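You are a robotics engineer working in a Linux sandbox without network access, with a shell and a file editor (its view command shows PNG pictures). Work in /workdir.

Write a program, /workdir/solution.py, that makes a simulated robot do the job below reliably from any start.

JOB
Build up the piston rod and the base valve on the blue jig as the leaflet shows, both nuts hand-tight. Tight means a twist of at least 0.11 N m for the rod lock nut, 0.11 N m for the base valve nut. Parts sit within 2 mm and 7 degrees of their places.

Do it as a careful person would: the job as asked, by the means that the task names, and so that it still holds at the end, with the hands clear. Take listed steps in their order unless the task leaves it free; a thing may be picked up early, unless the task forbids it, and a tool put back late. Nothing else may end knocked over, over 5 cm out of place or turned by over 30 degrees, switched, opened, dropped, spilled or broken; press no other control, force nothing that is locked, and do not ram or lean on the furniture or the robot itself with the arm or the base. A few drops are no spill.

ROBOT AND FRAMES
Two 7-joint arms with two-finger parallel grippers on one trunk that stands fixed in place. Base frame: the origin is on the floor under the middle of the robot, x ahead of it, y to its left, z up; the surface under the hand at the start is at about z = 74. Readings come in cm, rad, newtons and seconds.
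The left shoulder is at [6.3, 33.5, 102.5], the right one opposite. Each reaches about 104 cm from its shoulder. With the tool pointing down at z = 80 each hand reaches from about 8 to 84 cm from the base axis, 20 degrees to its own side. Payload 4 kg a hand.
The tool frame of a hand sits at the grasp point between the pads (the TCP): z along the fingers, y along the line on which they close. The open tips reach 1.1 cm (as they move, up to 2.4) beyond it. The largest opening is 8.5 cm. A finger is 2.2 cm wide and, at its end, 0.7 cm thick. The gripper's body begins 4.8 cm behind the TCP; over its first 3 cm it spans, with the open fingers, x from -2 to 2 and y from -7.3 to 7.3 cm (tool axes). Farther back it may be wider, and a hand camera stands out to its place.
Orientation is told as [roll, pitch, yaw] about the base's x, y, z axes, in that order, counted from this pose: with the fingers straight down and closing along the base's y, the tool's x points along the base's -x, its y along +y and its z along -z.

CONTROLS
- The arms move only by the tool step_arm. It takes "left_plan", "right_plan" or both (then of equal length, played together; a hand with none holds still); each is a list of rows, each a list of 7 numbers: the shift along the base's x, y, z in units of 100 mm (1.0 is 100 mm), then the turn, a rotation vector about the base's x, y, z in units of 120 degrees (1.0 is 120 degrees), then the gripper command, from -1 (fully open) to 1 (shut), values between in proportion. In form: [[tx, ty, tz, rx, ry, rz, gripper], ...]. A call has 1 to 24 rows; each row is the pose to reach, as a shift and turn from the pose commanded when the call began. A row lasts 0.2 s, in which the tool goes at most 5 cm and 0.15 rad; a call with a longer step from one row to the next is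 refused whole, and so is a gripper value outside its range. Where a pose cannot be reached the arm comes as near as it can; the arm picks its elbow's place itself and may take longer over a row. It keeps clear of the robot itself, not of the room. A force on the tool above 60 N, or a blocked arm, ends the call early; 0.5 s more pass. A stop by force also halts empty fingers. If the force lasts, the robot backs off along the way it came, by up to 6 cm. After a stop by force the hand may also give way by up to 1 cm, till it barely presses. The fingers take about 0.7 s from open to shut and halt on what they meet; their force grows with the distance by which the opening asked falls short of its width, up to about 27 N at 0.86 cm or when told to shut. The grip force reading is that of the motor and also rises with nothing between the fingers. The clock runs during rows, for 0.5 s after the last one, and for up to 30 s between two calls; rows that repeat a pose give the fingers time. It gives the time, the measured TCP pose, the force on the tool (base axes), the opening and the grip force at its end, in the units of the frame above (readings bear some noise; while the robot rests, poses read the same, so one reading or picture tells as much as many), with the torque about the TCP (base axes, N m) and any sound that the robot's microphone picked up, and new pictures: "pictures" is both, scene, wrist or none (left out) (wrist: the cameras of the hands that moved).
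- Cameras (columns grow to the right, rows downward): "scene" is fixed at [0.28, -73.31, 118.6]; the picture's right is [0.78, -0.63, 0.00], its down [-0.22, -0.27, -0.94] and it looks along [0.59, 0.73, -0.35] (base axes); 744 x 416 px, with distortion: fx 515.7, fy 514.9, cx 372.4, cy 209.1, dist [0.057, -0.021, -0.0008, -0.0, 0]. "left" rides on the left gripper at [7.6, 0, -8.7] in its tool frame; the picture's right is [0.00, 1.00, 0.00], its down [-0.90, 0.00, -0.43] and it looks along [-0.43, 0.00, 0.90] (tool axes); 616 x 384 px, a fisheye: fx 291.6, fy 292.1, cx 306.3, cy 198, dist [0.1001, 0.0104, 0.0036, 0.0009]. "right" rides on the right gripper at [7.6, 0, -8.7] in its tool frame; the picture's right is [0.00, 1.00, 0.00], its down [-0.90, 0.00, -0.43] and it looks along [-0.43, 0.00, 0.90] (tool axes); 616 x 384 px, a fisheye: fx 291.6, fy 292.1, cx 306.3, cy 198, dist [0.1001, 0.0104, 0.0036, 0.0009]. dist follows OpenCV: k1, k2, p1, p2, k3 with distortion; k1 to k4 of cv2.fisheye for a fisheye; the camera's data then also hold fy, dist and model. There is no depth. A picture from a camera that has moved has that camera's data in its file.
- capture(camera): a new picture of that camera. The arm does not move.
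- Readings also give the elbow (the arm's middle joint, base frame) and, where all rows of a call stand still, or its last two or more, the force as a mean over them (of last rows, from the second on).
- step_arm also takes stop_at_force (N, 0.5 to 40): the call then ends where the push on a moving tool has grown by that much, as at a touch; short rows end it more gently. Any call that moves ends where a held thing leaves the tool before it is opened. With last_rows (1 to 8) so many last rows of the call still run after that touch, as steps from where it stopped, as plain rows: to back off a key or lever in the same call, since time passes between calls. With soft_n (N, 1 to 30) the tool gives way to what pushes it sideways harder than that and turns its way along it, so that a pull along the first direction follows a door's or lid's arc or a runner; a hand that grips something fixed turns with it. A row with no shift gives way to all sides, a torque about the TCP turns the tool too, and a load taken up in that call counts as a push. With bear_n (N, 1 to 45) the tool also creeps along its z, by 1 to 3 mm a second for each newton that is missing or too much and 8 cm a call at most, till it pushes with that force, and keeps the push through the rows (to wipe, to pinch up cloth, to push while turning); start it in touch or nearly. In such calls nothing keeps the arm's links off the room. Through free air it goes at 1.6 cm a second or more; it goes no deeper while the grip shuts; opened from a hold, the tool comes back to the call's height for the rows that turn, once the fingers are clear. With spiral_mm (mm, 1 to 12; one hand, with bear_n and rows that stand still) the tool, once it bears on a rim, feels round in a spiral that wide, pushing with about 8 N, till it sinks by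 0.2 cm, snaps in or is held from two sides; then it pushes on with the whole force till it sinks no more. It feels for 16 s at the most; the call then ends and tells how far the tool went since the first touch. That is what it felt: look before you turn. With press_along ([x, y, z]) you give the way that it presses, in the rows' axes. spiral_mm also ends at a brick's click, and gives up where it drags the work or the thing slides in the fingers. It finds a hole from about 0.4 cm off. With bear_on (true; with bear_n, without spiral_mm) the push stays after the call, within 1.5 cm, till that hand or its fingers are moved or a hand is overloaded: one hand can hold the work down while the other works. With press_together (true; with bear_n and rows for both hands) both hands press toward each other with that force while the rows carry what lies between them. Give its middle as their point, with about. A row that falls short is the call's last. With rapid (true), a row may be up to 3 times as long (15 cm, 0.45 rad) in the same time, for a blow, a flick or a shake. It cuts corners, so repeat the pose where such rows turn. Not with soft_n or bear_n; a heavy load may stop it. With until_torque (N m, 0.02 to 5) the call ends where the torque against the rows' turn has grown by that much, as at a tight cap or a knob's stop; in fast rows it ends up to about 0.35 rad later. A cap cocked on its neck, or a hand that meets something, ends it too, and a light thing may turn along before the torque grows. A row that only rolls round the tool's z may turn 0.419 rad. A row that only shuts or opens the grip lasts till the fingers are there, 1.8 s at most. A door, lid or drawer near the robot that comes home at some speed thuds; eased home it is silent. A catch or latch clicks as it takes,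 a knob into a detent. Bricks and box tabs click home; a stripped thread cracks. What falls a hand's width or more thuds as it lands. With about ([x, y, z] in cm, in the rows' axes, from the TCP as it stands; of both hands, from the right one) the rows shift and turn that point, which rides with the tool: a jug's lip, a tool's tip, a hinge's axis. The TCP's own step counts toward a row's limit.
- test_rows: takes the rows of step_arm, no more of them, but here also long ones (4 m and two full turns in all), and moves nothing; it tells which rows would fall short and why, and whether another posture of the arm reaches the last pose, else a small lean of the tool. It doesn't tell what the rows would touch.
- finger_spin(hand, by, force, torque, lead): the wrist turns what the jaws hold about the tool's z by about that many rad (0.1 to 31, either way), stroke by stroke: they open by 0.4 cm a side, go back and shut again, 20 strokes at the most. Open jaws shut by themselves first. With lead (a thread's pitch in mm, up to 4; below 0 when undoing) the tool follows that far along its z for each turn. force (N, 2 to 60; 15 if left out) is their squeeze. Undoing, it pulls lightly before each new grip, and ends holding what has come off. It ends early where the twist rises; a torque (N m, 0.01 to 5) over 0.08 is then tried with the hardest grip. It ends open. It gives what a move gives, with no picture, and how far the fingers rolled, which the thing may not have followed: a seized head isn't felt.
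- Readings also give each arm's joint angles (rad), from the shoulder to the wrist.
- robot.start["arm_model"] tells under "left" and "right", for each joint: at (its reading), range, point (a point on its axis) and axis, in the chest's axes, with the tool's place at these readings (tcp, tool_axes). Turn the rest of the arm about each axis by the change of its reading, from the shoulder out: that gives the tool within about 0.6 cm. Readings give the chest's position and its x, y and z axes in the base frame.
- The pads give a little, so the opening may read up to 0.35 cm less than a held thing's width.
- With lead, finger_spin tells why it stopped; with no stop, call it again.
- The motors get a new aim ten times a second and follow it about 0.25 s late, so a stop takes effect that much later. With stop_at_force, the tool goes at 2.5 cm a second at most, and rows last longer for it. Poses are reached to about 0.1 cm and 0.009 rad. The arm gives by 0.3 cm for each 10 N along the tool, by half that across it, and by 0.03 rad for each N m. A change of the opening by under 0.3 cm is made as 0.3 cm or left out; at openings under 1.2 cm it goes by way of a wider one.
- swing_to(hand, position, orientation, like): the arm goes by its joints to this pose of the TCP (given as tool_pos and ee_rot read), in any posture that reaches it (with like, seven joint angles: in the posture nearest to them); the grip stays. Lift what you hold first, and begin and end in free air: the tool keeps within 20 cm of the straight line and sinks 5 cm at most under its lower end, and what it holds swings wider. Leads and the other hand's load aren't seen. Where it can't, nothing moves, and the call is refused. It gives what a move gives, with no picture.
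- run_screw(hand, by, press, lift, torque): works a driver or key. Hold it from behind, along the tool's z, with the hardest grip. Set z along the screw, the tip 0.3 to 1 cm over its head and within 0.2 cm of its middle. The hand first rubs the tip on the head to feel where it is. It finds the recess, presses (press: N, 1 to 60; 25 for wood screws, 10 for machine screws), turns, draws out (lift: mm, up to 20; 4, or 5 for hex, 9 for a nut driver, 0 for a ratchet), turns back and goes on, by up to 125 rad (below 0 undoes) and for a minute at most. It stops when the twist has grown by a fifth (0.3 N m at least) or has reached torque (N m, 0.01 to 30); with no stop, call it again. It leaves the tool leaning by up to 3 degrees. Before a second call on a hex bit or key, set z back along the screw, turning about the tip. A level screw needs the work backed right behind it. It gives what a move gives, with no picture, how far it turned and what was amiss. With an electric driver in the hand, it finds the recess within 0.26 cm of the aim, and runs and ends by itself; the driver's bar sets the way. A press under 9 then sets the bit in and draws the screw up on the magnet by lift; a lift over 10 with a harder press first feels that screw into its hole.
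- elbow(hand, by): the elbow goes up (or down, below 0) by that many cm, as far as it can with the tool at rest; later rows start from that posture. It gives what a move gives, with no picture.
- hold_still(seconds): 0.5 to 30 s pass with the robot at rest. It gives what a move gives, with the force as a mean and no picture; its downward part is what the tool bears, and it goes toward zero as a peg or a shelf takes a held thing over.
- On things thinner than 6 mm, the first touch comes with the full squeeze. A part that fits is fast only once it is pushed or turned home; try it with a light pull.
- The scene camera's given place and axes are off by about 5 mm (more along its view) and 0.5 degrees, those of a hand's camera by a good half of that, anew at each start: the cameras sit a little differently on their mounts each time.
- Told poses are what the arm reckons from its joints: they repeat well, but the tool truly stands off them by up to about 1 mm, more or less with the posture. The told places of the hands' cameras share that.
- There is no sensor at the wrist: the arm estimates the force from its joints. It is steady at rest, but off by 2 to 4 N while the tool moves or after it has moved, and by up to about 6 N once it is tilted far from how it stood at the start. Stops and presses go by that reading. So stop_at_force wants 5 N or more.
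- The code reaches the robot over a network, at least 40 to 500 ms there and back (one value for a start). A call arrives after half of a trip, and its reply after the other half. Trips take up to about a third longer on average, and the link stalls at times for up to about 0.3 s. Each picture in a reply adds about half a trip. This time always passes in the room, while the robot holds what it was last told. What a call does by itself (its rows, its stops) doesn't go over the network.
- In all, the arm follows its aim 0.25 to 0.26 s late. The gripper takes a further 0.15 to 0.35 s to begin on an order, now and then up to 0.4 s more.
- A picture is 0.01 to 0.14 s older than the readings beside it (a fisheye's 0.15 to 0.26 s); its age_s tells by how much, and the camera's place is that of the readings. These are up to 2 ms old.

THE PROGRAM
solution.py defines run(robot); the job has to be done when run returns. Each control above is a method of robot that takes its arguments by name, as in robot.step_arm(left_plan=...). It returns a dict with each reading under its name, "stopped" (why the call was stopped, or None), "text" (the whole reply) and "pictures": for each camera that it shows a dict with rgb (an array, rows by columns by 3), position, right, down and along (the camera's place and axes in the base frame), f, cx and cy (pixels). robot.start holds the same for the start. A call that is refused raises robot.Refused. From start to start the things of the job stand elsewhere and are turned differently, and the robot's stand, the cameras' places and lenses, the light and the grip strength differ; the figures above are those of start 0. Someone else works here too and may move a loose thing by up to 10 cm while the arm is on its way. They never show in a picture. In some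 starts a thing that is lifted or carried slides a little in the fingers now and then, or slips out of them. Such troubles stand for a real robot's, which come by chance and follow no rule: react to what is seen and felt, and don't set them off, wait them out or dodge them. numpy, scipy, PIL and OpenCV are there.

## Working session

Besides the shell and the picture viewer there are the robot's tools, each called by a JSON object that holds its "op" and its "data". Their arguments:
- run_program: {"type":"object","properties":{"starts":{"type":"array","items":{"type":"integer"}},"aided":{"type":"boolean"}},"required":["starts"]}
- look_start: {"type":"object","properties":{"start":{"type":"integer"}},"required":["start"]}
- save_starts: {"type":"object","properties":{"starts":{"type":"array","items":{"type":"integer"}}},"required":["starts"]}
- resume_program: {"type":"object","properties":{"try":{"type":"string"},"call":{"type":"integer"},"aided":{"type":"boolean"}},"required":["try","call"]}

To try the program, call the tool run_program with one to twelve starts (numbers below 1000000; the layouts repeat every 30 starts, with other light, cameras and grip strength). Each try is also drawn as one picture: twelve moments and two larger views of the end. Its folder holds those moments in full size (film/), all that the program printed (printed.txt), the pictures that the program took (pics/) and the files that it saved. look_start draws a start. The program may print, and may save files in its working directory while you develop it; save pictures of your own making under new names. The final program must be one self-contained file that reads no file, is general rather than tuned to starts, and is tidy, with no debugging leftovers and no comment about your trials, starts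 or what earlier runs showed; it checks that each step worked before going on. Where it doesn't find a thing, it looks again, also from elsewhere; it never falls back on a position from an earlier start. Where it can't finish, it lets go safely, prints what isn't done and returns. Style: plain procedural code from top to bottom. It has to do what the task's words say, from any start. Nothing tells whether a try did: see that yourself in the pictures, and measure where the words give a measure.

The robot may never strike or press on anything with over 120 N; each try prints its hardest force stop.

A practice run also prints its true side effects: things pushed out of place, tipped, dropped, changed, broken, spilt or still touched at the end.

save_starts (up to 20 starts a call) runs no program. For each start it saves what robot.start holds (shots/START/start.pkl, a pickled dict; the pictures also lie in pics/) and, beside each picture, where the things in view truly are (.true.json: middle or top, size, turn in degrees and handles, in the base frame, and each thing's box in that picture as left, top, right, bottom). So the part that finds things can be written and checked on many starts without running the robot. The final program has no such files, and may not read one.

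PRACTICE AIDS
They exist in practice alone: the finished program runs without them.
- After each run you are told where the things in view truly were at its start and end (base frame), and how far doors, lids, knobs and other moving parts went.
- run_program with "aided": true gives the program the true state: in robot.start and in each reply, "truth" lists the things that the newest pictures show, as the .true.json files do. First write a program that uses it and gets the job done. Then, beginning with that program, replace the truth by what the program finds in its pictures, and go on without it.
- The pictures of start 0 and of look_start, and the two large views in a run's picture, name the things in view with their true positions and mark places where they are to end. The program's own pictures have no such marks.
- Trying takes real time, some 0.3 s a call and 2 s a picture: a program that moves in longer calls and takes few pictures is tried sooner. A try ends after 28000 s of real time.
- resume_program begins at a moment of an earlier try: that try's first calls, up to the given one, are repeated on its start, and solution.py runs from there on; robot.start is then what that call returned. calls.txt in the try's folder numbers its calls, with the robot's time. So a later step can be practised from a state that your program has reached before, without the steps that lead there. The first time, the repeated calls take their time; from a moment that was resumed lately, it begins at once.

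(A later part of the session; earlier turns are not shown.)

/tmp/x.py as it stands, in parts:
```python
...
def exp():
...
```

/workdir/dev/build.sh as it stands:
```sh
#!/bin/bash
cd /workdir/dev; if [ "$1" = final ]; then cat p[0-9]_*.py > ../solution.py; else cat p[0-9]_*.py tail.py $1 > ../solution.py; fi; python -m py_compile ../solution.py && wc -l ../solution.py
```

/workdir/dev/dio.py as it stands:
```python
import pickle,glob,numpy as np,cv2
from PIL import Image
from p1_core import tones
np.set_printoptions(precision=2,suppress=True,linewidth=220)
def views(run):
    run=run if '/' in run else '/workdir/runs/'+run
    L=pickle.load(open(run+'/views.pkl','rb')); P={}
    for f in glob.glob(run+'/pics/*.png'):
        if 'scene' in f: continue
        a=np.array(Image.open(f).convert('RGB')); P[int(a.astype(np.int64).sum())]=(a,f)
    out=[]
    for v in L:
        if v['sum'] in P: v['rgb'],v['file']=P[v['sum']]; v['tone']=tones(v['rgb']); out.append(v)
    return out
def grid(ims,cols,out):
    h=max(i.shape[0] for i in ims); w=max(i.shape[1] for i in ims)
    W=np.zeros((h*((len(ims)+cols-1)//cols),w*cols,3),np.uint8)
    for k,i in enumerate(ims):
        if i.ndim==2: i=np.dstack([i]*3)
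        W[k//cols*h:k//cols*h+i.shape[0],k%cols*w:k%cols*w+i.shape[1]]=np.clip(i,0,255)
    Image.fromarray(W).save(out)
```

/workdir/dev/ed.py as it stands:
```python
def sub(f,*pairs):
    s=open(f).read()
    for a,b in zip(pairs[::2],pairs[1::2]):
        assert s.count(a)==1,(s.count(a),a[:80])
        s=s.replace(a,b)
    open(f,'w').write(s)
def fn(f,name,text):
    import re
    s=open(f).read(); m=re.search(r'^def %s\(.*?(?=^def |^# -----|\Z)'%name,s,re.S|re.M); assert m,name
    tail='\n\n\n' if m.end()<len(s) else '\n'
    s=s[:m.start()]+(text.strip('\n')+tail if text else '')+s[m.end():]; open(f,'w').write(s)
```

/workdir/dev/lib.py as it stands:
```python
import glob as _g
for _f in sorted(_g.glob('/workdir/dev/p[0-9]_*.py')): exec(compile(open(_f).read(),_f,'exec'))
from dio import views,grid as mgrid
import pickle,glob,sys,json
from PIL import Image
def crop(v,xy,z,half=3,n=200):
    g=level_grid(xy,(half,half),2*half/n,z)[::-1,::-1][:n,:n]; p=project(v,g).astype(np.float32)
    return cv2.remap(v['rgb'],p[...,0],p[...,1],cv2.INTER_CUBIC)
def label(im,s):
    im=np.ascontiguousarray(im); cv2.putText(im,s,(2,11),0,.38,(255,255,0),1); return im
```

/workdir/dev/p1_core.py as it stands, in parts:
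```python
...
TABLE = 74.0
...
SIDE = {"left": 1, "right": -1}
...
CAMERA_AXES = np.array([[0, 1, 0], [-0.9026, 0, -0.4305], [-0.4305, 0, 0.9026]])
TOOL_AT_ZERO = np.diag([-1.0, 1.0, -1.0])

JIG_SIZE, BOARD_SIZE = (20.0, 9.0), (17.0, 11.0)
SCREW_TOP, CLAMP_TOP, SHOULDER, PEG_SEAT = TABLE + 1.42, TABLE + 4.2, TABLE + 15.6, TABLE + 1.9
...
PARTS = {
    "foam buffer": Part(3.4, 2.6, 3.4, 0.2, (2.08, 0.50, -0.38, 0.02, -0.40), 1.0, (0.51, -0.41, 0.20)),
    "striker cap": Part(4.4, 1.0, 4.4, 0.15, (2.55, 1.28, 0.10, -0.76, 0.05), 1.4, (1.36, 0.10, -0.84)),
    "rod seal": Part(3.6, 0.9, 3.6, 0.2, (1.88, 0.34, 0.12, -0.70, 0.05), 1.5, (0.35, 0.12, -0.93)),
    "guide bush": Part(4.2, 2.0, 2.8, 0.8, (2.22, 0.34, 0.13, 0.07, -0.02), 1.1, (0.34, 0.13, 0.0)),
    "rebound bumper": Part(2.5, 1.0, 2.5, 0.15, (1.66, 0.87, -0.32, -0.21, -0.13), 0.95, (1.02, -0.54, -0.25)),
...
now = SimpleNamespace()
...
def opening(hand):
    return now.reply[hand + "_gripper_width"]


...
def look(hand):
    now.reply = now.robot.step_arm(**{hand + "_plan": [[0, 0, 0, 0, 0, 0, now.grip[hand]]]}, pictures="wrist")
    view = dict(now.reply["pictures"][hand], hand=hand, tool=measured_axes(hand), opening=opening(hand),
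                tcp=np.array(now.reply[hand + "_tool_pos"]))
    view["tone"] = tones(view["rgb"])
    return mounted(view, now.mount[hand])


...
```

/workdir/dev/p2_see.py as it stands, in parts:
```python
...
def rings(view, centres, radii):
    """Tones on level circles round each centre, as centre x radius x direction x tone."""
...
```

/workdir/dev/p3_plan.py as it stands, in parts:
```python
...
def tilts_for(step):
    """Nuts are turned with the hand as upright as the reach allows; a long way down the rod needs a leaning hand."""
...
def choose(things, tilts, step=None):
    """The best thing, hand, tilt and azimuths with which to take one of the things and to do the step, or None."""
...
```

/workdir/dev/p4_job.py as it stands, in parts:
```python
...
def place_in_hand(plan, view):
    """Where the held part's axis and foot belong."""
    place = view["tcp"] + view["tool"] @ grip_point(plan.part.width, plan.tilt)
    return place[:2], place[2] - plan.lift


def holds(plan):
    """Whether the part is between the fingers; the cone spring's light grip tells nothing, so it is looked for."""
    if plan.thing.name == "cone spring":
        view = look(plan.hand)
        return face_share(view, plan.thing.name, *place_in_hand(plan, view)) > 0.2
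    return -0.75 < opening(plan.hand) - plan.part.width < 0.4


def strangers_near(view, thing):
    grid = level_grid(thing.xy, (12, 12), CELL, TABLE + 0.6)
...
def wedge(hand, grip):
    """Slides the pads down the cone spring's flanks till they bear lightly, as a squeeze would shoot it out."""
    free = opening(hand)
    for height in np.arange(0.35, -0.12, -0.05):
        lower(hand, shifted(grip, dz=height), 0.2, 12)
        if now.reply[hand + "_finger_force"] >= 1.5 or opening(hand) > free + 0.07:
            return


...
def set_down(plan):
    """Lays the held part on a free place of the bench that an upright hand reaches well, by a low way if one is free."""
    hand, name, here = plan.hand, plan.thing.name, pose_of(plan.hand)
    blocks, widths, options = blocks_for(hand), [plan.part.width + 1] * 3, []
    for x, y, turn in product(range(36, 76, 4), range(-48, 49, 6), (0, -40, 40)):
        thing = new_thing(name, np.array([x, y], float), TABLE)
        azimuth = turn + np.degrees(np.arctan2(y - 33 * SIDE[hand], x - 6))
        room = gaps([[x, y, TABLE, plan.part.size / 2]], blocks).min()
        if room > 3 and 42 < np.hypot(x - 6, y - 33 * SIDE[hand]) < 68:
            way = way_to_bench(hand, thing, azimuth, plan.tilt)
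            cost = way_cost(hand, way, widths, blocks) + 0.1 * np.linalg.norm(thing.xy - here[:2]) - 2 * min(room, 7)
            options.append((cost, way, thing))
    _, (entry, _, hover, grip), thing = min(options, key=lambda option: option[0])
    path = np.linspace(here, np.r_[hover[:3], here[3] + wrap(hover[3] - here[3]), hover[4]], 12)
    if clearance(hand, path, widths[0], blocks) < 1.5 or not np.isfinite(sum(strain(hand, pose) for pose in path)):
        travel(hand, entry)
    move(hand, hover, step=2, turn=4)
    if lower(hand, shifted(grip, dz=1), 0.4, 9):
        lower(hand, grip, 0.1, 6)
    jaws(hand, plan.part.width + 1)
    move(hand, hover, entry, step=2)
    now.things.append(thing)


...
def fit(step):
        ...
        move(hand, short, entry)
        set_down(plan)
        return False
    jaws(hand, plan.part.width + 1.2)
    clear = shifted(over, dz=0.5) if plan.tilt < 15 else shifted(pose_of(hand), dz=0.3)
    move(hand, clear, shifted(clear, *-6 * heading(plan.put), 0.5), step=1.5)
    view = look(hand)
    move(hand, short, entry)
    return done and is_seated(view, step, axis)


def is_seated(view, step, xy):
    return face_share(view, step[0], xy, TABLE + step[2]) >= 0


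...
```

```bash
cd /workdir/dev; cat > e25.py <<'EOF'
from lib import *
from collections import defaultdict
def fs(view,name,xy,foot,glare):
    part=PARTS[name]
    tone = rings(view, [*xy, foot + (0.7 if name == "valve bolt" else part.height)], [part.ring])[0, 0]
    red,blue,light=part.face
    logs=np.log(np.exp([light+red-.35,light+blue-.1,light])+np.linspace(0,glare,15)[:,None])
    faces=np.c_[logs[:,:2]-logs[:,2:]+[.35,.1],logs[:,2]]
    return (np.linalg.norm((tone[:,None]-faces)*[1,1,.4],axis=-1).min(axis=1)<.25).mean()
S=defaultdict(list); N=defaultdict(list)
for d in sorted(glob.glob('/workdir/runs/026_*')):
    r=d.split('/')[-1]; V=[v for v in views(r) if v['tag']=='fit']
    for k,v in enumerate(V):
        n,post,seat=v['step']; xy=[x for k_,x in v['sighted'].items() if k_[1]==post][-1]
        S[(n,seat)].append(fs(v,n,xy,74+seat,1.4))
        if k and V[k-1]['step'][1]==post and V[k-1]['step']!=v['step']: N[(n,seat)].append(fs(V[k-1],n,xy,74+seat,1.4))
for k,a in S.items(): print(f'{k[0]:15}',np.sort(a).round(2)[:4],'absent',np.sort(N[k]).round(2)[-4:])
EOF
python e25.py
```

```text
foam buffer     [0.73 0.75 0.75 0.75] absent []
striker cap     [0.79 0.81 0.81 0.81] absent [0. 0. 0. 0.]
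rod seal        [0.71 0.71 0.73 0.75] absent [0.02 0.02 0.04 0.08]
guide bush      [0.77 0.79 0.79 0.79] absent [0.08 0.15 0.15 0.17]
rebound bumper  [0.54 0.6  0.69 0.71] absent [0. 0. 0. 0.]
top-out spring  [0.27 0.38 0.38 0.4 ] absent [0.1  0.12 0.12 0.12]
spring collar   [0.85 0.85 0.85 0.85] absent [0. 0. 0. 0.]
stop plate      [0.85 0.85 0.85 0.88] absent [1. 1. 1. 1.]
small disc      [0.29 0.29 0.31 0.35] absent [0.65 0.65 0.67 0.67]
large disc      [0.85 0.88 0.88 0.88] absent [0. 0. 0. 0.]
banded piston   [0.58 0.79 0.79 0.83] absent [0.08 0.08 0.08 0.08]
large disc      [0.85 0.85 0.85 0.85] absent [0. 0. 0. 0.]
small disc      [0.48 0.56 0.58 0.58] absent [0.12 0.12 0.15 0.15]
spacer sleeve   [1. 1. 1. 1.] absent [0.48 0.58 0.77 0.83]
rod lock nut    [0.08 0.52 0.6  0.6 ] absent [0.04 0.1  0.19 0.21]
valve bolt      [0.85 0.88 0.92 0.94] absent []
valve body      [1. 1. 1. 1.] absent []
large disc      [0.85 0.85 0.85 0.85] absent [0. 0. 0. 0.]
cone spring     [1.] absent [0.]
base valve nut  [1.] absent [0.]
```

```bash
cd /workdir/dev; cat > /tmp/ed1.py <<'EOF'
from ed import *
fn('p4_job.py','holds','''
def holds(plan):
    """Whether the part is between the fingers; the cone spring's light grip tells nothing, so its purple is looked for."""
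    if plan.thing.name == "cone spring":
        view = look(plan.hand)
        xy, foot = place_in_hand(plan, view)
        return (rings(view, [*xy, foot + 0.6], (0.6, 0.7, 0.8, 0.9, 1.0))[..., :2] > 0.4).all(axis=-1).mean() > 0.4
    return -0.75 < opening(plan.hand) - plan.part.width < 0.4
''')
sub('p4_job.py','"_finger_force"] >= 1.5','"_finger_force"] >= 1.2',
 '42 < np.hypot(x - 6, y - 33 * SIDE[hand]) < 68:','42 < np.hypot(x - 6, y - 33 * SIDE[hand]) < 62:',
 '''    _, (entry, _, hover, grip), thing = min(options, key=lambda option: option[0])
''','''    options.sort(key=lambda option: option[0])
    handy = (option for option in options[:12] if choose([option[2]], tilts_for(now.todo[0]), now.todo[0]))
    _, (entry, _, hover, grip), thing = next(handy, options[0])
''',
 '''    return done and is_seated(view, step, axis)''','''    return done and (name.endswith("nut") or is_seated(view, step, axis))''',
 'return face_share(view, step[0], xy, TABLE + step[2]) >= 0','return face_share(view, step[0], xy, TABLE + step[2], glare=1.4) >= 0')
fn('p2_see.py','face_share','''
def face_share(view, name, xy, foot, glare=0.0):
    """How much of the way round this place the picture shows the top of this part, whitened by up to so much glare."""
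    part = PARTS[name]
    tone = rings(view, [*xy, foot + (0.7 if name == "valve bolt" else part.height)], [part.ring])[0, 0]
    red, blue, light = np.subtract(part.face, GREY)
    logs = np.log(np.exp([light + red, light + blue, light]) + np.linspace(0, glare, 15)[:, None])
    faces = np.c_[logs[:, :2] - logs[:, 2:], logs[:, 2]] + GREY
    return (np.linalg.norm((tone[:, None] - faces) * [1, 1, 0.4], axis=-1).min(axis=1) < 0.25).mean()
''')
sub('p1_core.py','TOOL_AT_ZERO = np.diag([-1.0, 1.0, -1.0])\n','TOOL_AT_ZERO = np.diag([-1.0, 1.0, -1.0])\nGREY = (0.35, 0.1, 0.0)\n')
EOF
PYTHONPATH=. python /tmp/ed1.py; tail -c 200 p2_see.py; ./build.sh
```

```text
.linspace(0, glare, 15)[:, None])
    faces = np.c_[logs[:, :2] - logs[:, 2:], logs[:, 2]] + GREY
    return (np.linalg.norm((tone[:, None] - faces) * [1, 1, 0.4], axis=-1).min(axis=1) < 0.25).mean()
1049 ../solution.py
```

{"op": "run_program", "data": {"starts": [253,254,255,256,257,258,259,260,261,262,263,264], "aided": true}}

```text
start 253: the program ran to its end; ended at 1041 s after 535 calls; force stops 0; side effects: w rod stop is still touched; picture: runs/030_start253/film.png
truly, at the start (base frame, cm): foam buffer middle [46.5, 26.2, 75.3], turned 47.0 degrees; striker cap middle [67.1, 43.1, 74.5], turned -142.0 degrees; rod seal middle [83.1, 17.0, 74.4], turned 69.0 degrees; guide bush middle [49.0, 12.9, 75.0], turned 176.0 degrees; rebound bumper middle [83.7, 28.8, 74.5], turned -52.0 degrees; top-out spring middle [70.8, 27.8, 75.3], turned 122.0 degrees; spring collar middle [46.0, 32.2, 74.4], turned 137.0 degrees; stop plate middle [63.0, -31.5, 76.1], turned -97.0 degrees; small valve disc middle [64.4, -20.4, 76.0], turned -97.0 degrees; large valve disc middle [70.0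, -21.1, 76.0], turned -97.0 degrees; banded piston middle [53.3, -1.2, 74.7], turned -103.0 degrees; large valve disc middle [69.2, -26.7, 76.0], turned -97.0 degrees; small valve disc middle [63.7, -26.0, 76.0], turned -97.0 degrees; spacer sleeve middle [70.5, -0.7, 74.5], turned -62.0 degrees; valve body middle [50.4, -9.5, 74.5], turned 136.0 degrees; large valve disc middle [68.5, -32.2, 76.0], turned -97.0 degrees
truly, at the end (base frame, cm): foam buffer middle [8.3, 16.3, 75.6], turned -19.0 degrees; striker cap middle [67.1, 43.1, 74.5], turned -142.0 degrees; rod seal middle [83.1, 17.0, 74.4], turned 69.0 degrees; guide bush middle [49.0, 12.9, 75.0], turned 176.0 degrees; rebound bumper middle [83.7, 28.8, 74.5], turned -52.0 degrees; top-out spring middle [70.8, 27.8, 75.3], turned 122.0 degrees; spring collar middle [46.0, 32.2, 74.4], turned 137.0 degrees; stop plate middle [63.0, -31.5, 76.1], turned -97.0 degrees; small valve disc middle [64.4, -20.4, 76.0], turned -97.0 degrees; large valve disc middle [70.0, -21.1, 76.0], turned -97.0 degrees; banded piston middle [53.3, -1.2, 74.7], turned -103.0 degrees; large valve disc middle [69.2, -26.7, 76.0], turned -97.0 degrees; small valve disc middle [63.7, -26.0, 76.0], turned -97.0 degrees; spacer sleeve middle [70.5, -0.7, 74.5], turned -62.0 degrees; valve body middle [50.4, -9.5, 74.5], turned 136.0 degrees; large valve disc middle [68.5, -32.2, 76.0], turned -97.0 degrees
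retry foam buffer call 73
retry foam buffer call 150
retry foam buffer call 362
retry foam buffer call 450
retry foam buffer call 534
Not fitted: foam buffer, striker cap, rod seal, guide bush, rebound bumper, top-out spring, spring collar, stop plate, small disc, large disc, banded piston, large disc, small disc, spacer sleeve, rod lock nut, valve bolt, valve body, large disc, cone spring, base valve nut

start 254: the program ran to its end; ended at 1620 s after 805 calls; force stops 0; side effects: none; picture: runs/030_start254/film.png
truly, at the start (base frame, cm): foam buffer middle [83.3, 0.7, 75.3], turned -161.0 degrees; striker cap middle [36.8, 15.8, 74.5], turned -127.0 degrees; rod seal middle [51.4, -4.0, 74.4], turned 121.0 degrees; guide bush middle [58.2, 11.3, 75.0], turned 13.0 degrees; rebound bumper middle [71.3, 14.9, 74.5], turned 30.0 degrees; top-out spring middle [56.2, -13.9, 75.3], turned 103.0 degrees; spring collar middle [55.7, 5.3, 74.4], turned -39.0 degrees; stop plate middle [66.6, -39.4, 76.1], turned -91.0 degrees; small valve disc middle [66.9, -28.2, 76.0], turned -91.0 degrees; large valve disc middle [72.5, -28.3, 76.0], turned -91.0 degrees; banded piston middle [51.0, -18.8, 74.7], turned -137.0 degrees; large valve disc middle [72.3, -33.9, 76.0], turned -91.0 degrees; small valve disc middle [66.7, -33.8, 76.0], turned -91.0 degrees; spacer sleeve middle [49.4, -13.3, 74.5], turned -135.0 degrees; valve body middle [52.2, -31.6, 74.5], turned 4.0 degrees; large valve disc middle [72.2, -39.5, 76.0], turned -91.0 degrees
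truly, at the end (base frame, cm): foam buffer middle [65.0, -2.5, 79.5], turned -122.0 degrees; striker cap middle [65.0, -2.5, 81.3], turned -159.0 degrees; rod seal middle [65.0, -2.5, 82.2], turned 133.0 degrees; guide bush middle [65.0, -2.4, 83.7], turned 14.0 degrees; rebound bumper middle [65.0, -2.5, 85.2], turned 17.0 degrees; top-out spring middle [65.0, -2.5, 86.9], turned 135.0 degrees; spring collar middle [65.0, -2.5, 88.6], turned -47.0 degrees; stop plate middle [65.0, -2.4, 89.9], turned -54.0 degrees; small valve disc middle [65.0, -2.5, 92.6], turned -68.0 degrees; large valve disc middle [65.0, -2.5, 92.3], turned -65.0 degrees; banded piston middle [65.0, -2.5, 91.4], turned -119.0 degrees; spacer sleeve middle [65.0, -2.5, 93.2], turned -115.0 degrees; valve body middle [65.0, -12.5, 78.6], turned 65.0 degrees; large valve disc middle [65.1, -12.5, 79.3], turned -57.0 degrees; cone spring middle [52.1, -18.0, 74.6], turned -57.0 degrees; valve bolt middle [58.3, -12.0, 74.7], turned -5.0 degrees
retry cone spring call 700
retry cone spring call 724
retry cone spring call 751
retry cone spring call 776
retry cone spring call 804
Not fitted: cone spring, base valve nut

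start 255: the program ran to its end; ended at 1940 s after 904 calls; force stops 0; side effects: none; picture: runs/030_start255/film.png
truly, at the start (base frame, cm): foam buffer middle [51.3, 12.7, 75.3], turned -31.0 degrees; striker cap middle [77.9, 15.1, 74.5], turned 0.0 degrees; rod seal middle [61.1, 16.4, 74.4], turned -126.0 degrees; guide bush middle [77.0, -18.1, 75.0], turned 178.0 degrees; rebound bumper middle [44.6, -11.4, 74.5], turned -38.0 degrees; top-out spring middle [56.9, -11.8, 75.3], turned -83.0 degrees; spring collar middle [83.1, 25.3, 74.4], turned 103.0 degrees; stop plate middle [68.2, -38.9, 76.1], turned -108.0 degrees; small valve disc middle [71.6, -28.2, 76.0], turned -108.0 degrees; large valve disc middle [76.9, -29.9, 76.0], turned -108.0 degrees; banded piston middle [64.9, 2.1, 74.7], turned -87.0 degrees; large valve disc middle [75.2, -35.2, 76.0], turned -108.0 degrees; small valve disc middle [69.9, -33.5, 76.0], turned -108.0 degrees; spacer sleeve middle [59.6, -36.3, 74.5], turned -27.0 degrees; valve body middle [52.4, -21.0, 74.5], turned -90.0 degrees; large valve disc middle [73.5, -40.5, 76.0], turned -108.0 degrees
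truly, at the end (base frame, cm): foam buffer middle [65.0, -7.5, 79.5], turned -54.0 degrees; striker cap middle [65.0, -7.5, 81.3], turned -8.0 degrees; rod seal middle [65.0, -7.4, 82.2], turned -126.0 degrees; guide bush middle [65.0, -7.4, 83.7], turned -175.0 degrees; rebound bumper middle [65.0, -7.5, 85.2], turned -15.0 degrees; top-out spring middle [65.1, -7.5, 86.9], turned -60.0 degrees; spring collar middle [65.0, -7.4, 88.6], turned 80.0 degrees; stop plate middle [65.0, -7.5, 89.9], turned -89.0 degrees; large valve disc middle [65.0, -7.5, 92.3], turned -88.0 degrees; banded piston middle [65.0, -7.5, 91.4], turned -26.0 degrees; large valve disc middle [65.0, -17.4, 79.6], turned -87.0 degrees; spacer sleeve middle [65.0, -7.5, 93.2], turned 8.0 degrees; valve body middle [65.0, -17.5, 78.9], turned -121.0 degrees; large valve disc middle [65.0, -7.5, 90.6], turned -80.0 degrees; cone spring middle [65.0, -17.4, 80.3], turned 23.0 degrees; valve bolt middle [65.0, -17.5, 79.7], turned -25.0 degrees
retry rod lock nut call 442
All parts are fitted and both nuts are tight.

start 256: the program ran to its end; ended at 2030 s after 881 calls; force stops 0; side effects: none; picture: runs/030_start256/film.png
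truly, at the start (base frame, cm): foam buffer middle [73.5, 4.1, 75.3], turned 135.0 degrees; striker cap middle [77.8, 26.6, 74.5], turned 165.0 degrees; rod seal middle [52.2, -12.5, 74.4], turned -22.0 degrees; guide bush middle [61.6, 14.2, 75.0], turned -121.0 degrees; rebound bumper middle [77.5, -16.5, 74.5], turned 45.0 degrees; top-out spring middle [43.6, 3.2, 75.3], turned -5.0 degrees; spring collar middle [45.8, -11.5, 74.4], turned 4.0 degrees; stop plate middle [67.3, -41.9, 76.1], turned -90.0 degrees; small valve disc middle [67.3, -30.8, 76.0], turned -90.0 degrees; large valve disc middle [72.9, -30.7, 76.0], turned -90.0 degrees; banded piston middle [72.8, -10.1, 74.7], turned 88.0 degrees; large valve disc middle [72.9, -36.3, 76.0], turned -90.0 degrees; small valve disc middle [67.3, -36.4, 76.0], turned -90.0 degrees; spacer sleeve middle [78.9, -22.8, 74.5], turned 158.0 degrees; valve body middle [44.3, -41.7, 74.5], turned 115.0 degrees; large valve disc middle [72.9, -41.9, 76.0], turned -90.0 degrees
truly, at the end (base frame, cm): foam buffer middle [65.0, -7.5, 79.5], turned 155.0 degrees; striker cap middle [65.0, -7.5, 81.3], turned 127.0 degrees; rod seal middle [65.0, -7.5, 82.2], turned -137.0 degrees; guide bush middle [65.0, -7.5, 83.7], turned -143.0 degrees; rebound bumper middle [65.0, -7.5, 85.2], turned 59.0 degrees; top-out spring middle [65.0, -7.5, 86.9], turned 5.0 degrees; spring collar middle [65.0, -7.5, 88.6], turned 19.0 degrees; stop plate middle [65.0, -7.5, 89.9], turned -60.0 degrees; large valve disc middle [72.9, -33.3, 74.9], turned 78.0 degrees; banded piston middle [65.0, -7.5, 91.4], turned 6.0 degrees; large valve disc middle [65.0, -7.5, 92.3], turned -69.0 degrees; small valve disc middle [67.4, -32.5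, 74.9], turned -76.0 degrees; spacer sleeve middle [78.9, -22.8, 74.5], turned 158.0 degrees; valve body middle [44.3, -41.7, 74.5], turned 115.0 degrees; large valve disc middle [65.0, -7.5, 90.5], turned -56.0 degrees; cone spring middle [55.2, -20.6, 74.6], turned -137.0 degrees
retry striker cap call 133
retry rod seal call 200
retry small disc call 543
retry small disc call 628
retry small disc call 712
retry small disc call 796
retry small disc call 880
Not fitted: small disc, spacer sleeve, rod lock nut, valve bolt, valve body, large disc, cone spring, base valve nut

start 257: the program ran to its end; ended at 2106 s after 1119 calls; force stops 0; side effects: none; picture: runs/030_start257/film.png
truly, at the start (base frame, cm): foam buffer middle [58.1, 20.1, 75.3], turned 65.0 degrees; striker cap middle [55.2, 33.6, 74.5], turned -74.0 degrees; rod seal middle [48.3, 23.0, 74.4], turned -119.0 degrees; guide bush middle [67.8, 16.1, 75.0], turned 12.0 degrees; rebound bumper middle [42.6, 21.2, 74.5], turned -61.0 degrees; top-out spring middle [74.9, 5.9, 75.3], turned 171.0 degrees; spring collar middle [69.0, 31.9, 74.4], turned 71.0 degrees; stop plate middle [67.0, -24.0, 76.1], turned -62.0 degrees; small valve disc middle [61.8, -14.1, 76.0], turned -62.0 degrees; large valve disc middle [66.7, -11.5, 76.0], turned -62.0 degrees; banded piston middle [46.4, 15.5, 74.7], turned 34.0 degrees; large valve disc middle [69.3, -16.4, 76.0], turned -62.0 degrees; small valve disc middle [64.4, -19.0, 76.0], turned -62.0 degrees; spacer sleeve middle [46.2, -24.1, 74.5], turned -33.0 degrees; valve body middle [42.1, -2.1, 74.5], turned -125.0 degrees; large valve disc middle [72.0, -21.4, 76.0], turned -62.0 degrees
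truly, at the end (base frame, cm): foam buffer middle [60.0, 7.5, 79.5], turned 75.0 degrees; striker cap middle [60.0, 7.5, 81.3], turned -74.0 degrees; rod seal middle [60.0, 7.5, 82.2], turned -180.0 degrees; guide bush middle [60.0, 7.5, 83.7], turned 14.0 degrees; rebound bumper middle [60.0, 7.6, 85.2], turned -90.0 degrees; top-out spring middle [60.1, 7.5, 86.9], turned 136.0 degrees; spring collar middle [60.0, 7.5, 88.6], turned 43.0 degrees; stop plate middle [60.0, 7.5, 89.9], turned -44.0 degrees; small valve disc middle [60.0, 7.5, 92.6], turned -45.0 degrees; large valve disc middle [66.2, -11.8, 75.9], turned -57.0 degrees; banded piston middle [59.9, 7.5, 91.4], turned 23.0 degrees; spacer sleeve middle [60.0, 7.5, 93.2], turned -17.0 degrees; valve body middle [60.0, -2.5, 78.9], turned -96.0 degrees; large valve disc middle [60.0, 7.5, 92.3], turned -37.0 degrees; cone spring middle [65.7, 0.1, 74.6], turned -180.0 degrees; valve bolt middle [60.0, -2.5, 79.7], turned -150.0 degrees
retry top-out spring call 220
retry large disc call 685
retry large disc call 866
retry large disc call 950
retry large disc call 1034
retry large disc call 1118
Not fitted: large disc, cone spring, base valve nut

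start 258: the program ran to its end; ended at 1769 s after 861 calls; force stops 0; side effects: none; picture: runs/030_start258/film.png
truly, at the start (base frame, cm): foam buffer middle [70.5, 33.5, 75.3], turned -50.0 degrees; striker cap middle [81.4, 9.4, 74.5], turned 88.0 degrees; rod seal middle [61.2, 31.1, 74.4], turned -42.0 degrees; guide bush middle [49.3, 24.7, 75.0], turned 3.0 degrees; rebound bumper middle [60.6, -16.3, 74.5], turned -82.0 degrees; top-out spring middle [93.6, 20.4, 75.3], turned -146.0 degrees; spring collar middle [73.0, 43.5, 74.4], turned -71.0 degrees; stop plate middle [70.7, -30.1, 76.1], turned -93.0 degrees; small valve disc middle [71.3, -19.0, 76.0], turned -93.0 degrees; large valve disc middle [76.8, -19.2, 76.0], turned -93.0 degrees; banded piston middle [72.9, -38.0, 74.7], turned -134.0 degrees; large valve disc middle [76.6, -24.8, 76.0], turned -93.0 degrees; small valve disc middle [71.0, -24.6, 76.0], turned -93.0 degrees; spacer sleeve middle [77.0, -3.6, 74.5], turned -97.0 degrees; valve body middle [79.6, -42.3, 74.5], turned -129.0 degrees; large valve disc middle [76.3, -30.4, 76.0], turned -93.0 degrees
truly, at the end (base frame, cm): foam buffer middle [65.0, 2.6, 79.5], turned -73.0 degrees; striker cap middle [65.0, 2.6, 81.3], turned 107.0 degrees; rod seal middle [65.0, 2.5, 82.2], turned -63.0 degrees; guide bush middle [65.0, 2.5, 83.7], turned -16.0 degrees; rebound bumper middle [65.0, 2.5, 85.2], turned -104.0 degrees; top-out spring middle [65.0, 2.5, 86.9], turned -165.0 degrees; spring collar middle [65.0, 2.5, 88.6], turned -109.0 degrees; stop plate middle [65.0, 2.5, 89.9], turned -65.0 degrees; small valve disc middle [65.0, 2.5, 92.6], turned -78.0 degrees; banded piston middle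 [65.0, 2.5, 91.4], turned -114.0 degrees; large valve disc middle [65.0, 2.5, 92.3], turned -77.0 degrees; spacer sleeve middle [65.1, 2.5, 93.2], turned -102.0 degrees; valve body middle [65.0, -7.5, 78.9], turned -123.0 degrees; large valve disc middle [65.0, -7.5, 79.6], turned -77.0 degrees; cone spring middle [64.9, -7.6, 80.3], turned 111.0 degrees; valve bolt middle [65.0, -7.5, 79.7], turned 85.0 degrees
All parts are fitted and both nuts are tight.

start 259: the program ran to its end; ended at 1433 s after 683 calls; force stops 0; side effects: none; picture: runs/030_start259/film.png
truly, at the start (base frame, cm): foam buffer middle [52.9, 37.1, 75.3], turned -44.0 degrees; striker cap middle [69.3, 32.6, 74.5], turned 176.0 degrees; rod seal middle [57.0, 23.5, 74.4], turned 65.0 degrees; guide bush middle [41.9, 23.0, 75.0], turned -39.0 degrees; rebound bumper middle [50.2, -10.2, 74.5], turned 97.0 degrees; top-out spring middle [41.5, 3.6, 75.3], turned -104.0 degrees; spring collar middle [44.1, 8.4, 74.4], turned 128.0 degrees; stop plate middle [67.5, -27.6, 76.1], turned -91.0 degrees; small valve disc middle [67.7, -16.4, 76.0], turned -91.0 degrees; large valve disc middle [73.3, -16.5, 76.0], turned -91.0 degrees; banded piston middle [51.7, 8.4, 74.7], turned -30.0 degrees; large valve disc middle [73.2, -22.1, 76.0], turned -91.0 degrees; small valve disc middle [67.6, -22.0, 76.0], turned -91.0 degrees; spacer sleeve middle [61.7, -10.7, 74.5], turned -175.0 degrees; valve body middle [32.8, -1.5, 74.5], turned 98.0 degrees; large valve disc middle [73.1, -27.7, 76.0], turned -91.0 degrees
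truly, at the end (base frame, cm): foam buffer middle [60.0, 7.5, 79.5], turned -63.0 degrees; striker cap middle [60.0, 7.5, 81.3], turned 136.0 degrees; rod seal middle [60.0, 7.5, 82.2], turned 16.0 degrees; guide bush middle [60.0, 7.5, 83.7], turned -63.0 degrees; rebound bumper middle [60.0, 7.5, 85.2], turned 146.0 degrees; top-out spring middle [60.0, 7.5, 86.9], turned -145.0 degrees; spring collar middle [60.0, 7.5, 88.6], turned 111.0 degrees; stop plate middle [60.0, 7.5, 89.9], turned -60.0 degrees; large valve disc middle [60.0, 7.5, 92.3], turned -82.0 degrees; banded piston middle [60.0, 7.5, 91.4], turned -67.0 degrees; spacer sleeve middle [60.0, 7.4, 93.2], turned -162.0 degrees; valve body middle [60.0, -2.6, 78.9], turned 41.0 degrees; large valve disc middle [60.0, -2.5, 79.6], turned -62.0 degrees; cone spring middle [66.9, 7.5, 74.6], turned 156.0 degrees; valve bolt middle [60.0, -2.5, 79.7], turned 91.0 degrees; rod lock nut middle [60.0, 7.5, 94.3], turned -171.0 degrees
retry rod lock nut call 447
retry cone spring call 682
retry cone spring call 682
retry cone spring call 682
retry cone spring call 682
retry cone spring call 682
Not fitted: cone spring, base valve nut

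start 260: the program ran to its end; ended at 1417 s after 798 calls; force stops 0; side effects: none; picture: runs/030_start260/film.png
truly, at the start (base frame, cm): foam buffer middle [41.3, 31.3, 75.3], turned -26.0 degrees; striker cap middle [48.7, 1.3, 74.5], turned -83.0 degrees; rod seal middle [71.5, 21.0, 74.4], turned -12.0 degrees; guide bush middle [59.0, 27.6, 75.0], turned -84.0 degrees; rebound bumper middle [79.1, 27.5, 74.5], turned -113.0 degrees; top-out spring middle [73.7, -6.7, 75.3], turned -51.0 degrees; spring collar middle [60.0, 16.5, 74.4], turned -92.0 degrees; stop plate middle [66.4, -30.1, 76.1], turned -83.0 degrees; small valve disc middle [65.0, -18.9, 76.0], turned -83.0 degrees; large valve disc middle [70.6, -18.3, 76.0], turned -83.0 degrees; banded piston middle [48.6, -6.0, 74.7], turned 100.0 degrees; large valve disc middle [71.2, -23.8, 76.0], turned -83.0 degrees; small valve disc middle [65.7, -24.5, 76.0], turned -83.0 degrees; spacer sleeve middle [49.5, 10.7, 74.5], turned -137.0 degrees; valve body middle [53.4, -25.4, 74.5], turned -138.0 degrees; large valve disc middle [71.9, -29.4, 76.0], turned -83.0 degrees
truly, at the end (base frame, cm): foam buffer middle [60.0, 7.5, 79.5], turned -43.0 degrees; striker cap middle [60.0, 7.6, 81.3], turned -47.0 degrees; rod seal middle [60.0, 7.5, 82.2], turned -34.0 degrees; guide bush middle [60.0, 7.5, 83.7], turned -135.0 degrees; rebound bumper middle [60.0, 7.5, 85.2], turned -142.0 degrees; top-out spring middle [59.9, 7.5, 86.9], turned -78.0 degrees; spring collar middle [60.0, 7.5, 88.6], turned -32.0 degrees; stop plate middle [60.0, 7.5, 89.9], turned -43.0 degrees; small valve disc middle [59.9, 7.5, 92.6], turned -61.0 degrees; large valve disc middle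 [60.0, -2.5, 79.6], turned -68.0 degrees; banded piston middle [60.0, 7.5, 91.4], turned 65.0 degrees; spacer sleeve middle [60.0, 7.6, 93.2], turned -154.0 degrees; valve body middle [59.9, -2.4, 78.9], turned -160.0 degrees; large valve disc middle [60.0, 7.6, 92.3], turned -47.0 degrees; cone spring middle [48.0, -12.0, 74.6], turned -49.0 degrees; valve bolt middle [60.0, -2.4, 79.7], turned -30.0 degrees
retry cone spring call 692
retry cone spring call 718
retry cone spring call 745
retry cone spring call 773
retry cone spring call 797
Not fitted: cone spring, base valve nut

start 261: the program ran to its end; ended at 529 s after 240 calls; force stops 0; side effects: none; picture: runs/030_start261/film.png
truly, at the start (base frame, cm): foam buffer middle [64.0, 10.0, 75.3], turned -91.0 degrees; striker cap middle [51.7, 27.8, 74.5], turned 25.0 degrees; rod seal middle [48.9, 9.7, 74.4], turned -99.0 degrees; guide bush middle [68.6, -13.4, 75.0], turned 0.0 degrees; rebound bumper middle [74.5, -2.5, 74.5], turned 60.0 degrees; top-out spring middle [79.0, 14.2, 75.3], turned -8.0 degrees; spring collar middle [53.1, 1.1, 74.4], turned 136.0 degrees; stop plate middle [66.7, -42.1, 76.1], turned -90.0 degrees; small valve disc middle [66.7, -30.9, 76.0], turned -90.0 degrees; large valve disc middle [72.3, -30.9, 76.0], turned -90.0 degrees; banded piston middle [46.3, -14.5, 74.7], turned -11.0 degrees; large valve disc middle [72.3, -36.5, 76.0], turned -90.0 degrees; small valve disc middle [66.7, -36.5, 76.0], turned -90.0 degrees; spacer sleeve middle [55.7, -35.8, 74.5], turned -24.0 degrees; valve body middle [50.9, -5.2, 74.5], turned -153.0 degrees; large valve disc middle [72.3, -42.1, 76.0], turned -90.0 degrees
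truly, at the end (base frame, cm): foam buffer middle [60.0, -7.5, 79.5], turned -108.0 degrees; striker cap middle [60.0, -7.5, 81.3], turned 9.0 degrees; rod seal middle [60.0, -7.5, 82.2], turned -106.0 degrees; guide bush middle [60.0, -7.5, 83.7], turned -17.0 degrees; rebound bumper middle [60.0, -7.4, 85.2], turned 50.0 degrees; top-out spring middle [80.7, -3.9, 75.1], turned 59.0 degrees; spring collar middle [53.1, 1.1, 74.4], turned 136.0 degrees; stop plate middle [66.7, -42.1, 76.1], turned -90.0 degrees; small valve disc middle [66.7, -30.9, 76.0], turned -90.0 degrees; large valve disc middle [72.3, -30.9, 76.0], turned -90.0 degrees; banded piston middle [46.3, -14.5, 74.7], turned -11.0 degrees; large valve disc middle [72.3, -36.5, 76.0], turned -90.0 degrees; small valve disc middle [66.7, -36.5, 76.0], turned -90.0 degrees; spacer sleeve middle [55.7, -35.8, 74.5], turned -24.0 degrees; valve body middle [50.9, -5.2, 74.5], turned -153.0 degrees; large valve disc middle [72.3, -42.1, 76.0], turned -90.0 degrees
retry top-out spring call 211
retry top-out spring call 239
retry top-out spring call 239
retry top-out spring call 239
retry top-out spring call 239
Not fitted: top-out spring, spring collar, stop plate, small disc, large disc, banded piston, large disc, small disc, spacer sleeve, rod lock nut, valve bolt, valve body, large disc, cone spring, base valve nut

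start 262: the program ran to its end; ended at 1742 s after 843 calls; force stops 0; side effects: none; picture: runs/030_start262/film.png
truly, at the start (base frame, cm): foam buffer middle [56.2, -0.3, 75.3], turned 28.0 degrees; striker cap middle [91.9, 28.7, 74.5], turned -83.0 degrees; rod seal middle [49.6, 3.3, 74.4], turned 107.0 degrees; guide bush middle [69.6, 37.5, 75.0], turned 149.0 degrees; rebound bumper middle [44.1, 28.6, 74.5], turned 57.0 degrees; top-out spring middle [83.7, 18.4, 75.3], turned 9.0 degrees; spring collar middle [79.5, 9.8, 74.4], turned 75.0 degrees; stop plate middle [71.1, -30.2, 76.1], turned -59.0 degrees; small valve disc middle [65.4, -20.6, 76.0], turned -59.0 degrees; large valve disc middle [70.2, -17.7, 76.0], turned -59.0 degrees; banded piston middle [50.0, -6.8, 74.7], turned 35.0 degrees; large valve disc middle [73.1, -22.5, 76.0], turned -59.0 degrees; small valve disc middle [68.3, -25.4, 76.0], turned -59.0 degrees; spacer sleeve middle [52.2, -20.5, 74.5], turned 63.0 degrees; valve body middle [73.9, -38.7, 74.5], turned 71.0 degrees; large valve disc middle [76.0, -27.3, 76.0], turned -59.0 degrees
truly, at the end (base frame, cm): foam buffer middle [65.0, 2.6, 79.5], turned 46.0 degrees; striker cap middle [65.0, 2.5, 81.3], turned -109.0 degrees; rod seal middle [65.0, 2.5, 82.2], turned 87.0 degrees; guide bush middle [65.0, 2.5, 83.7], turned 118.0 degrees; rebound bumper middle [65.0, 2.6, 85.2], turned 27.0 degrees; top-out spring middle [65.0, 2.5, 86.9], turned -13.0 degrees; spring collar middle [65.0, 2.5, 88.6], turned 70.0 degrees; stop plate middle [65.0, 2.5, 89.9], turned -30.0 degrees; small valve disc middle [65.0, 2.6, 92.5], turned -50.0 degrees; large valve disc middle [65.0, 2.5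, 92.3], turned -49.0 degrees; banded piston middle [65.0, 2.6, 91.4], turned 41.0 degrees; spacer sleeve middle [65.0, 2.6, 93.2], turned 74.0 degrees; valve body middle [65.1, -7.5, 78.9], turned 94.0 degrees; large valve disc middle [65.0, -7.4, 79.6], turned -34.0 degrees; cone spring middle [51.9, -18.0, 74.6], turned -57.0 degrees; valve bolt middle [65.0, -7.5, 79.7], turned 150.0 degrees
retry rod lock nut call 440
retry cone spring call 733
retry cone spring call 759
retry cone spring call 787
retry cone spring call 814
retry cone spring call 842
Not fitted: cone spring, base valve nut

start 263: the program ran to its end; ended at 1568 s after 826 calls; force stops 0; side effects: none; picture: runs/030_start263/film.png
truly, at the start (base frame, cm): foam buffer middle [51.9, 10.3, 75.3], turned 149.0 degrees; striker cap middle [78.5, 25.3, 74.5], turned 70.0 degrees; rod seal middle [54.4, 42.0, 74.4], turned 117.0 degrees; guide bush middle [52.8, 28.5, 75.0], turned -175.0 degrees; rebound bumper middle [72.6, -3.0, 74.5], turned -121.0 degrees; top-out spring middle [67.7, -1.1, 75.3], turned 90.0 degrees; spring collar middle [71.1, 12.3, 74.4], turned -18.0 degrees; stop plate middle [66.2, -33.4, 76.1], turned -92.0 degrees; small valve disc middle [66.6, -22.2, 76.0], turned -92.0 degrees; large valve disc middle [72.2, -22.4, 76.0], turned -92.0 degrees; banded piston middle [75.6, 3.5, 74.7], turned 79.0 degrees; large valve disc middle [72.0, -28.0, 76.0], turned -92.0 degrees; small valve disc middle [66.4, -27.8, 76.0], turned -92.0 degrees; spacer sleeve middle [44.9, -9.1, 74.5], turned -137.0 degrees; valve body middle [62.5, -41.9, 74.5], turned 178.0 degrees; large valve disc middle [71.8, -33.6, 76.0], turned -92.0 degrees
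truly, at the end (base frame, cm): foam buffer middle [60.0, 2.5, 79.5], turned -179.0 degrees; striker cap middle [60.0, 2.5, 81.3], turned 46.0 degrees; rod seal middle [60.1, 2.5, 82.2], turned 117.0 degrees; guide bush middle [60.0, 2.5, 83.7], turned 129.0 degrees; rebound bumper middle [60.0, 2.5, 85.2], turned -104.0 degrees; top-out spring middle [60.0, 2.4, 86.9], turned 16.0 degrees; large valve disc middle [60.0, 2.4, 92.3], turned -74.0 degrees; banded piston middle [60.0, 2.5, 91.4], turned 75.0 degrees; large valve disc middle [59.9, -7.5, 79.6], turned -75.0 degrees; small valve disc middle [60.0, 2.4, 92.6], turned -69.0 degrees; spacer sleeve middle [60.0, 2.4, 93.2], turned -119.0 degrees; valve body middle [59.9, -7.5, 78.9], turned -162.0 degrees; cone spring middle [48.0, -17.9, 74.6], turned -85.0 degrees; valve bolt middle [60.0, -7.5, 79.7], turned 150.0 degrees; rod lock nut middle [60.0, 2.5, 94.3], turned -12.0 degrees; base valve nut middle [44.2, -2.6, 74.5], turned -167.0 degrees
retry cone spring call 721
retry cone spring call 748
retry cone spring call 773
retry cone spring call 800
retry cone spring call 825
Not fitted: cone spring, base valve nut

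start 264: the program ran to its end; ended at 1649 s after 942 calls; force stops 0; side effects: none; picture: runs/030_start264/film.png
truly, at the start (base frame, cm): foam buffer middle [50.0, 14.4, 75.3], turned -174.0 degrees; striker cap middle [86.9, 42.4, 74.5], turned -10.0 degrees; rod seal middle [85.8, 20.0, 74.4], turned 13.0 degrees; guide bush middle [65.7, 26.5, 75.0], turned -26.0 degrees; rebound bumper middle [70.4, 36.0, 74.5], turned 137.0 degrees; top-out spring middle [78.2, 28.9, 75.3], turned 83.0 degrees; spring collar middle [55.9, 39.6, 74.4], turned 94.0 degrees; stop plate middle [68.3, -21.7, 76.1], turned -95.0 degrees; small valve disc middle [69.3, -10.5, 76.0], turned -95.0 degrees; large valve disc middle [74.9, -11.0, 76.0], turned -95.0 degrees; banded piston middle [77.9, 4.9, 74.7], turned 110.0 degrees; large valve disc middle [74.4, -16.6, 76.0], turned -95.0 degrees; small valve disc middle [68.8, -16.1, 76.0], turned -95.0 degrees; spacer sleeve middle [58.9, -32.6, 74.5], turned 84.0 degrees; valve body middle [54.1, 2.2, 74.5], turned -35.0 degrees; large valve disc middle [73.9, -22.2, 76.0], turned -95.0 degrees
truly, at the end (base frame, cm): foam buffer middle [65.0, 12.5, 79.5], turned 178.0 degrees; striker cap middle [65.0, 12.5, 81.3], turned -35.0 degrees; rod seal middle [65.0, 12.5, 82.2], turned 54.0 degrees; guide bush middle [65.0, 12.5, 83.7], turned -39.0 degrees; rebound bumper middle [65.0, 12.6, 85.2], turned 116.0 degrees; top-out spring middle [65.0, 12.6, 86.9], turned 61.0 degrees; spring collar middle [65.0, 12.5, 88.6], turned 105.0 degrees; stop plate middle [65.0, 12.6, 89.9], turned -68.0 degrees; large valve disc middle [65.0, 12.5, 90.6], turned -92.0 degrees; banded piston middle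 [65.0, 12.5, 91.4], turned 83.0 degrees; small valve disc middle [65.0, 12.5, 90.3], turned -72.0 degrees; valve body middle [65.0, 2.5, 78.9], turned -48.0 degrees; large valve disc middle [65.0, 2.5, 79.6], turned -74.0 degrees; cone spring middle [65.0, 2.5, 80.3], turned -64.0 degrees; valve bolt middle [65.0, 2.5, 79.7], turned 147.0 degrees; base valve nut middle [65.0, 2.5, 81.4], turned -14.0 degrees
retry cone spring call 722
retry base valve nut call 780
All parts are fitted and both nuts are tight.
```

```bash
cd /workdir; python dev/an.py 030; grep -h "left the\|heard" runs/030_*/trace.txt | cut -c1-170 | awk '{$1="";$2="";print}' | sort | uniq -c | sort -rn | head
```

```text
253 S buffer:thud S buffer:off(0.28,0.29) buffer:tip13F buffer:grasp0F buffer:grasp0F buffer:grasp0F buffer:grasp0F buffer:grasp0F buffer:grasp0F buffer:grasp0F buffer:grasp0F buffer:grasp0F buffer:grasp0F buffer:grasp0F buffer:grasp0F buffer:grasp0F buffer:grasp0F buffer:grasp0F buffer:grasp0F buffer:grasp0F buffer:grasp0F buffer:grasp0F buffer:thud S S S S S S
254 S buffer:off(-0.2,0.04) buffer:sh2 bolt:move!@604 spring:off(0.59,0.37) spring:off(0.6,0.36) spring:off(0.52,0.32) spring:off(0.61,0.37) spring:off(0.53,0.32)
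255 S buffer:sh1 seal:off(0.21,0.21) seal:move!@134 bumper:off(0.12,0.27) bumper:sh2 collar:off(0.19,0.23) plate:tip2 piston:off(0.14,0.25) spring:grasp0F spring:off(0.33,0.13)
256 S S cap:move!@130 S seal:thud seal:move!@197 S collar:sh2 large:move!@424 large:grasp0F S small:thud small:move!@541 S S S S S S S S S S S S
257 S buffer:sh2 seal:sh2 bumper:sh2 collar:sh2 plate:tip2 sleeve:REF@423 large:thud large:move!@682 S S S S S S S S S S S S S S S
258 S large:tip2 small:tip2 spring:off(0.15,0.18)
259 S large:tip2
260 S small:tip1 spring:off(0.57,0.31) spring:off(0.62,0.34) spring:off(0.62,0.33) spring:off(0.59,0.32) spring:off(0.63,0.34)
261 S buffer:off(-0.07,0.18) buffer:sh1 cap:off(-0.09,0.16) seal:off(-0.04,0.18) bush:off(-0.16,0.13) bumper:sh2 spring:thud S
262 S collar:off(0.14,-0.14) nut:thud S spring:off(0.56,0.39) spring:off(0.5,0.36) spring:off(0.51,0.36) spring:off(0.54,0.38) spring:off(0.51,0.35)
263 S buffer:sh2 bumper:sh2 small:tip2 large:tip2 spring:grasp0F spring:off(0.57,0.37) spring:off(0.53,0.35) spring:off(0.56,0.37) spring:off(0.51,0.32) spring:off(0.58,0.37)
264 S buffer:sh2 bush:grasp0F S spring:off(0.57,0.39)
      4   text step_arm ['heard: thud']
      1   text swing_to ['heard: thud, thud', 'stopped (left hand): the held thing left the tool; the commanded pose is now the measured one']
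      1   text swing_to ['heard: thud', 'stopped (right hand): the held thing left the tool; the commanded pose is now the measured one']
      1   text swing_to ['heard: thud', 'stopped (left hand): the held thing left the tool; the commanded pose is now the measured one']
      1   move! right want [ 72.02 -30.78 82.07 0. 38. ] at [ 72.05 -30.8 82.12 0.21 37.87] F [-1.3, 2.8, -0.8] w 1.68 stopped in row 2 (right hand): the
      1   move! right want [ 66.67 -36.45 106. 0. 38. ] at [ 66.66 -36.48 106.01 -0.1 38.22] F [0.1, 3.4, -0.5] w 0.96 stopped in row 7 (right hand): the he
      1   move! right want [ 66.05 -11.81 106. 20. 38. ] at [ 66.05 -11.82 95.07 20.14 37.99] F [-0.5, 0.0, 1.0] w 1.69 stopped in row 5 (right hand): the he
      1   move! right want [ 64.46 -12.82 82.56 30.08 38. ] at [ 63.23 -13.61 82.65 30.17 37.99] F [-1.4, -1.6, -1.8] w 0.0 stopped in row 4 (right hand): the h
      1   move! left want [ 77.15 26.42 106. -10. 38. ] at [ 77.12 26.39 94.06 -10.07 37.93] F [2.1, -1.2, 1.0] w 3.45 stopped in row 5 (left hand): the held
      1   move! left want [ 51.64 -12.25 106. -40. 38. ] at [ 51.66 -12.27 101.99 -40.27 37.7 ] F [1.7, -2.2, 0.2] w 2.61 stopped in row 7 (left hand): the held
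```

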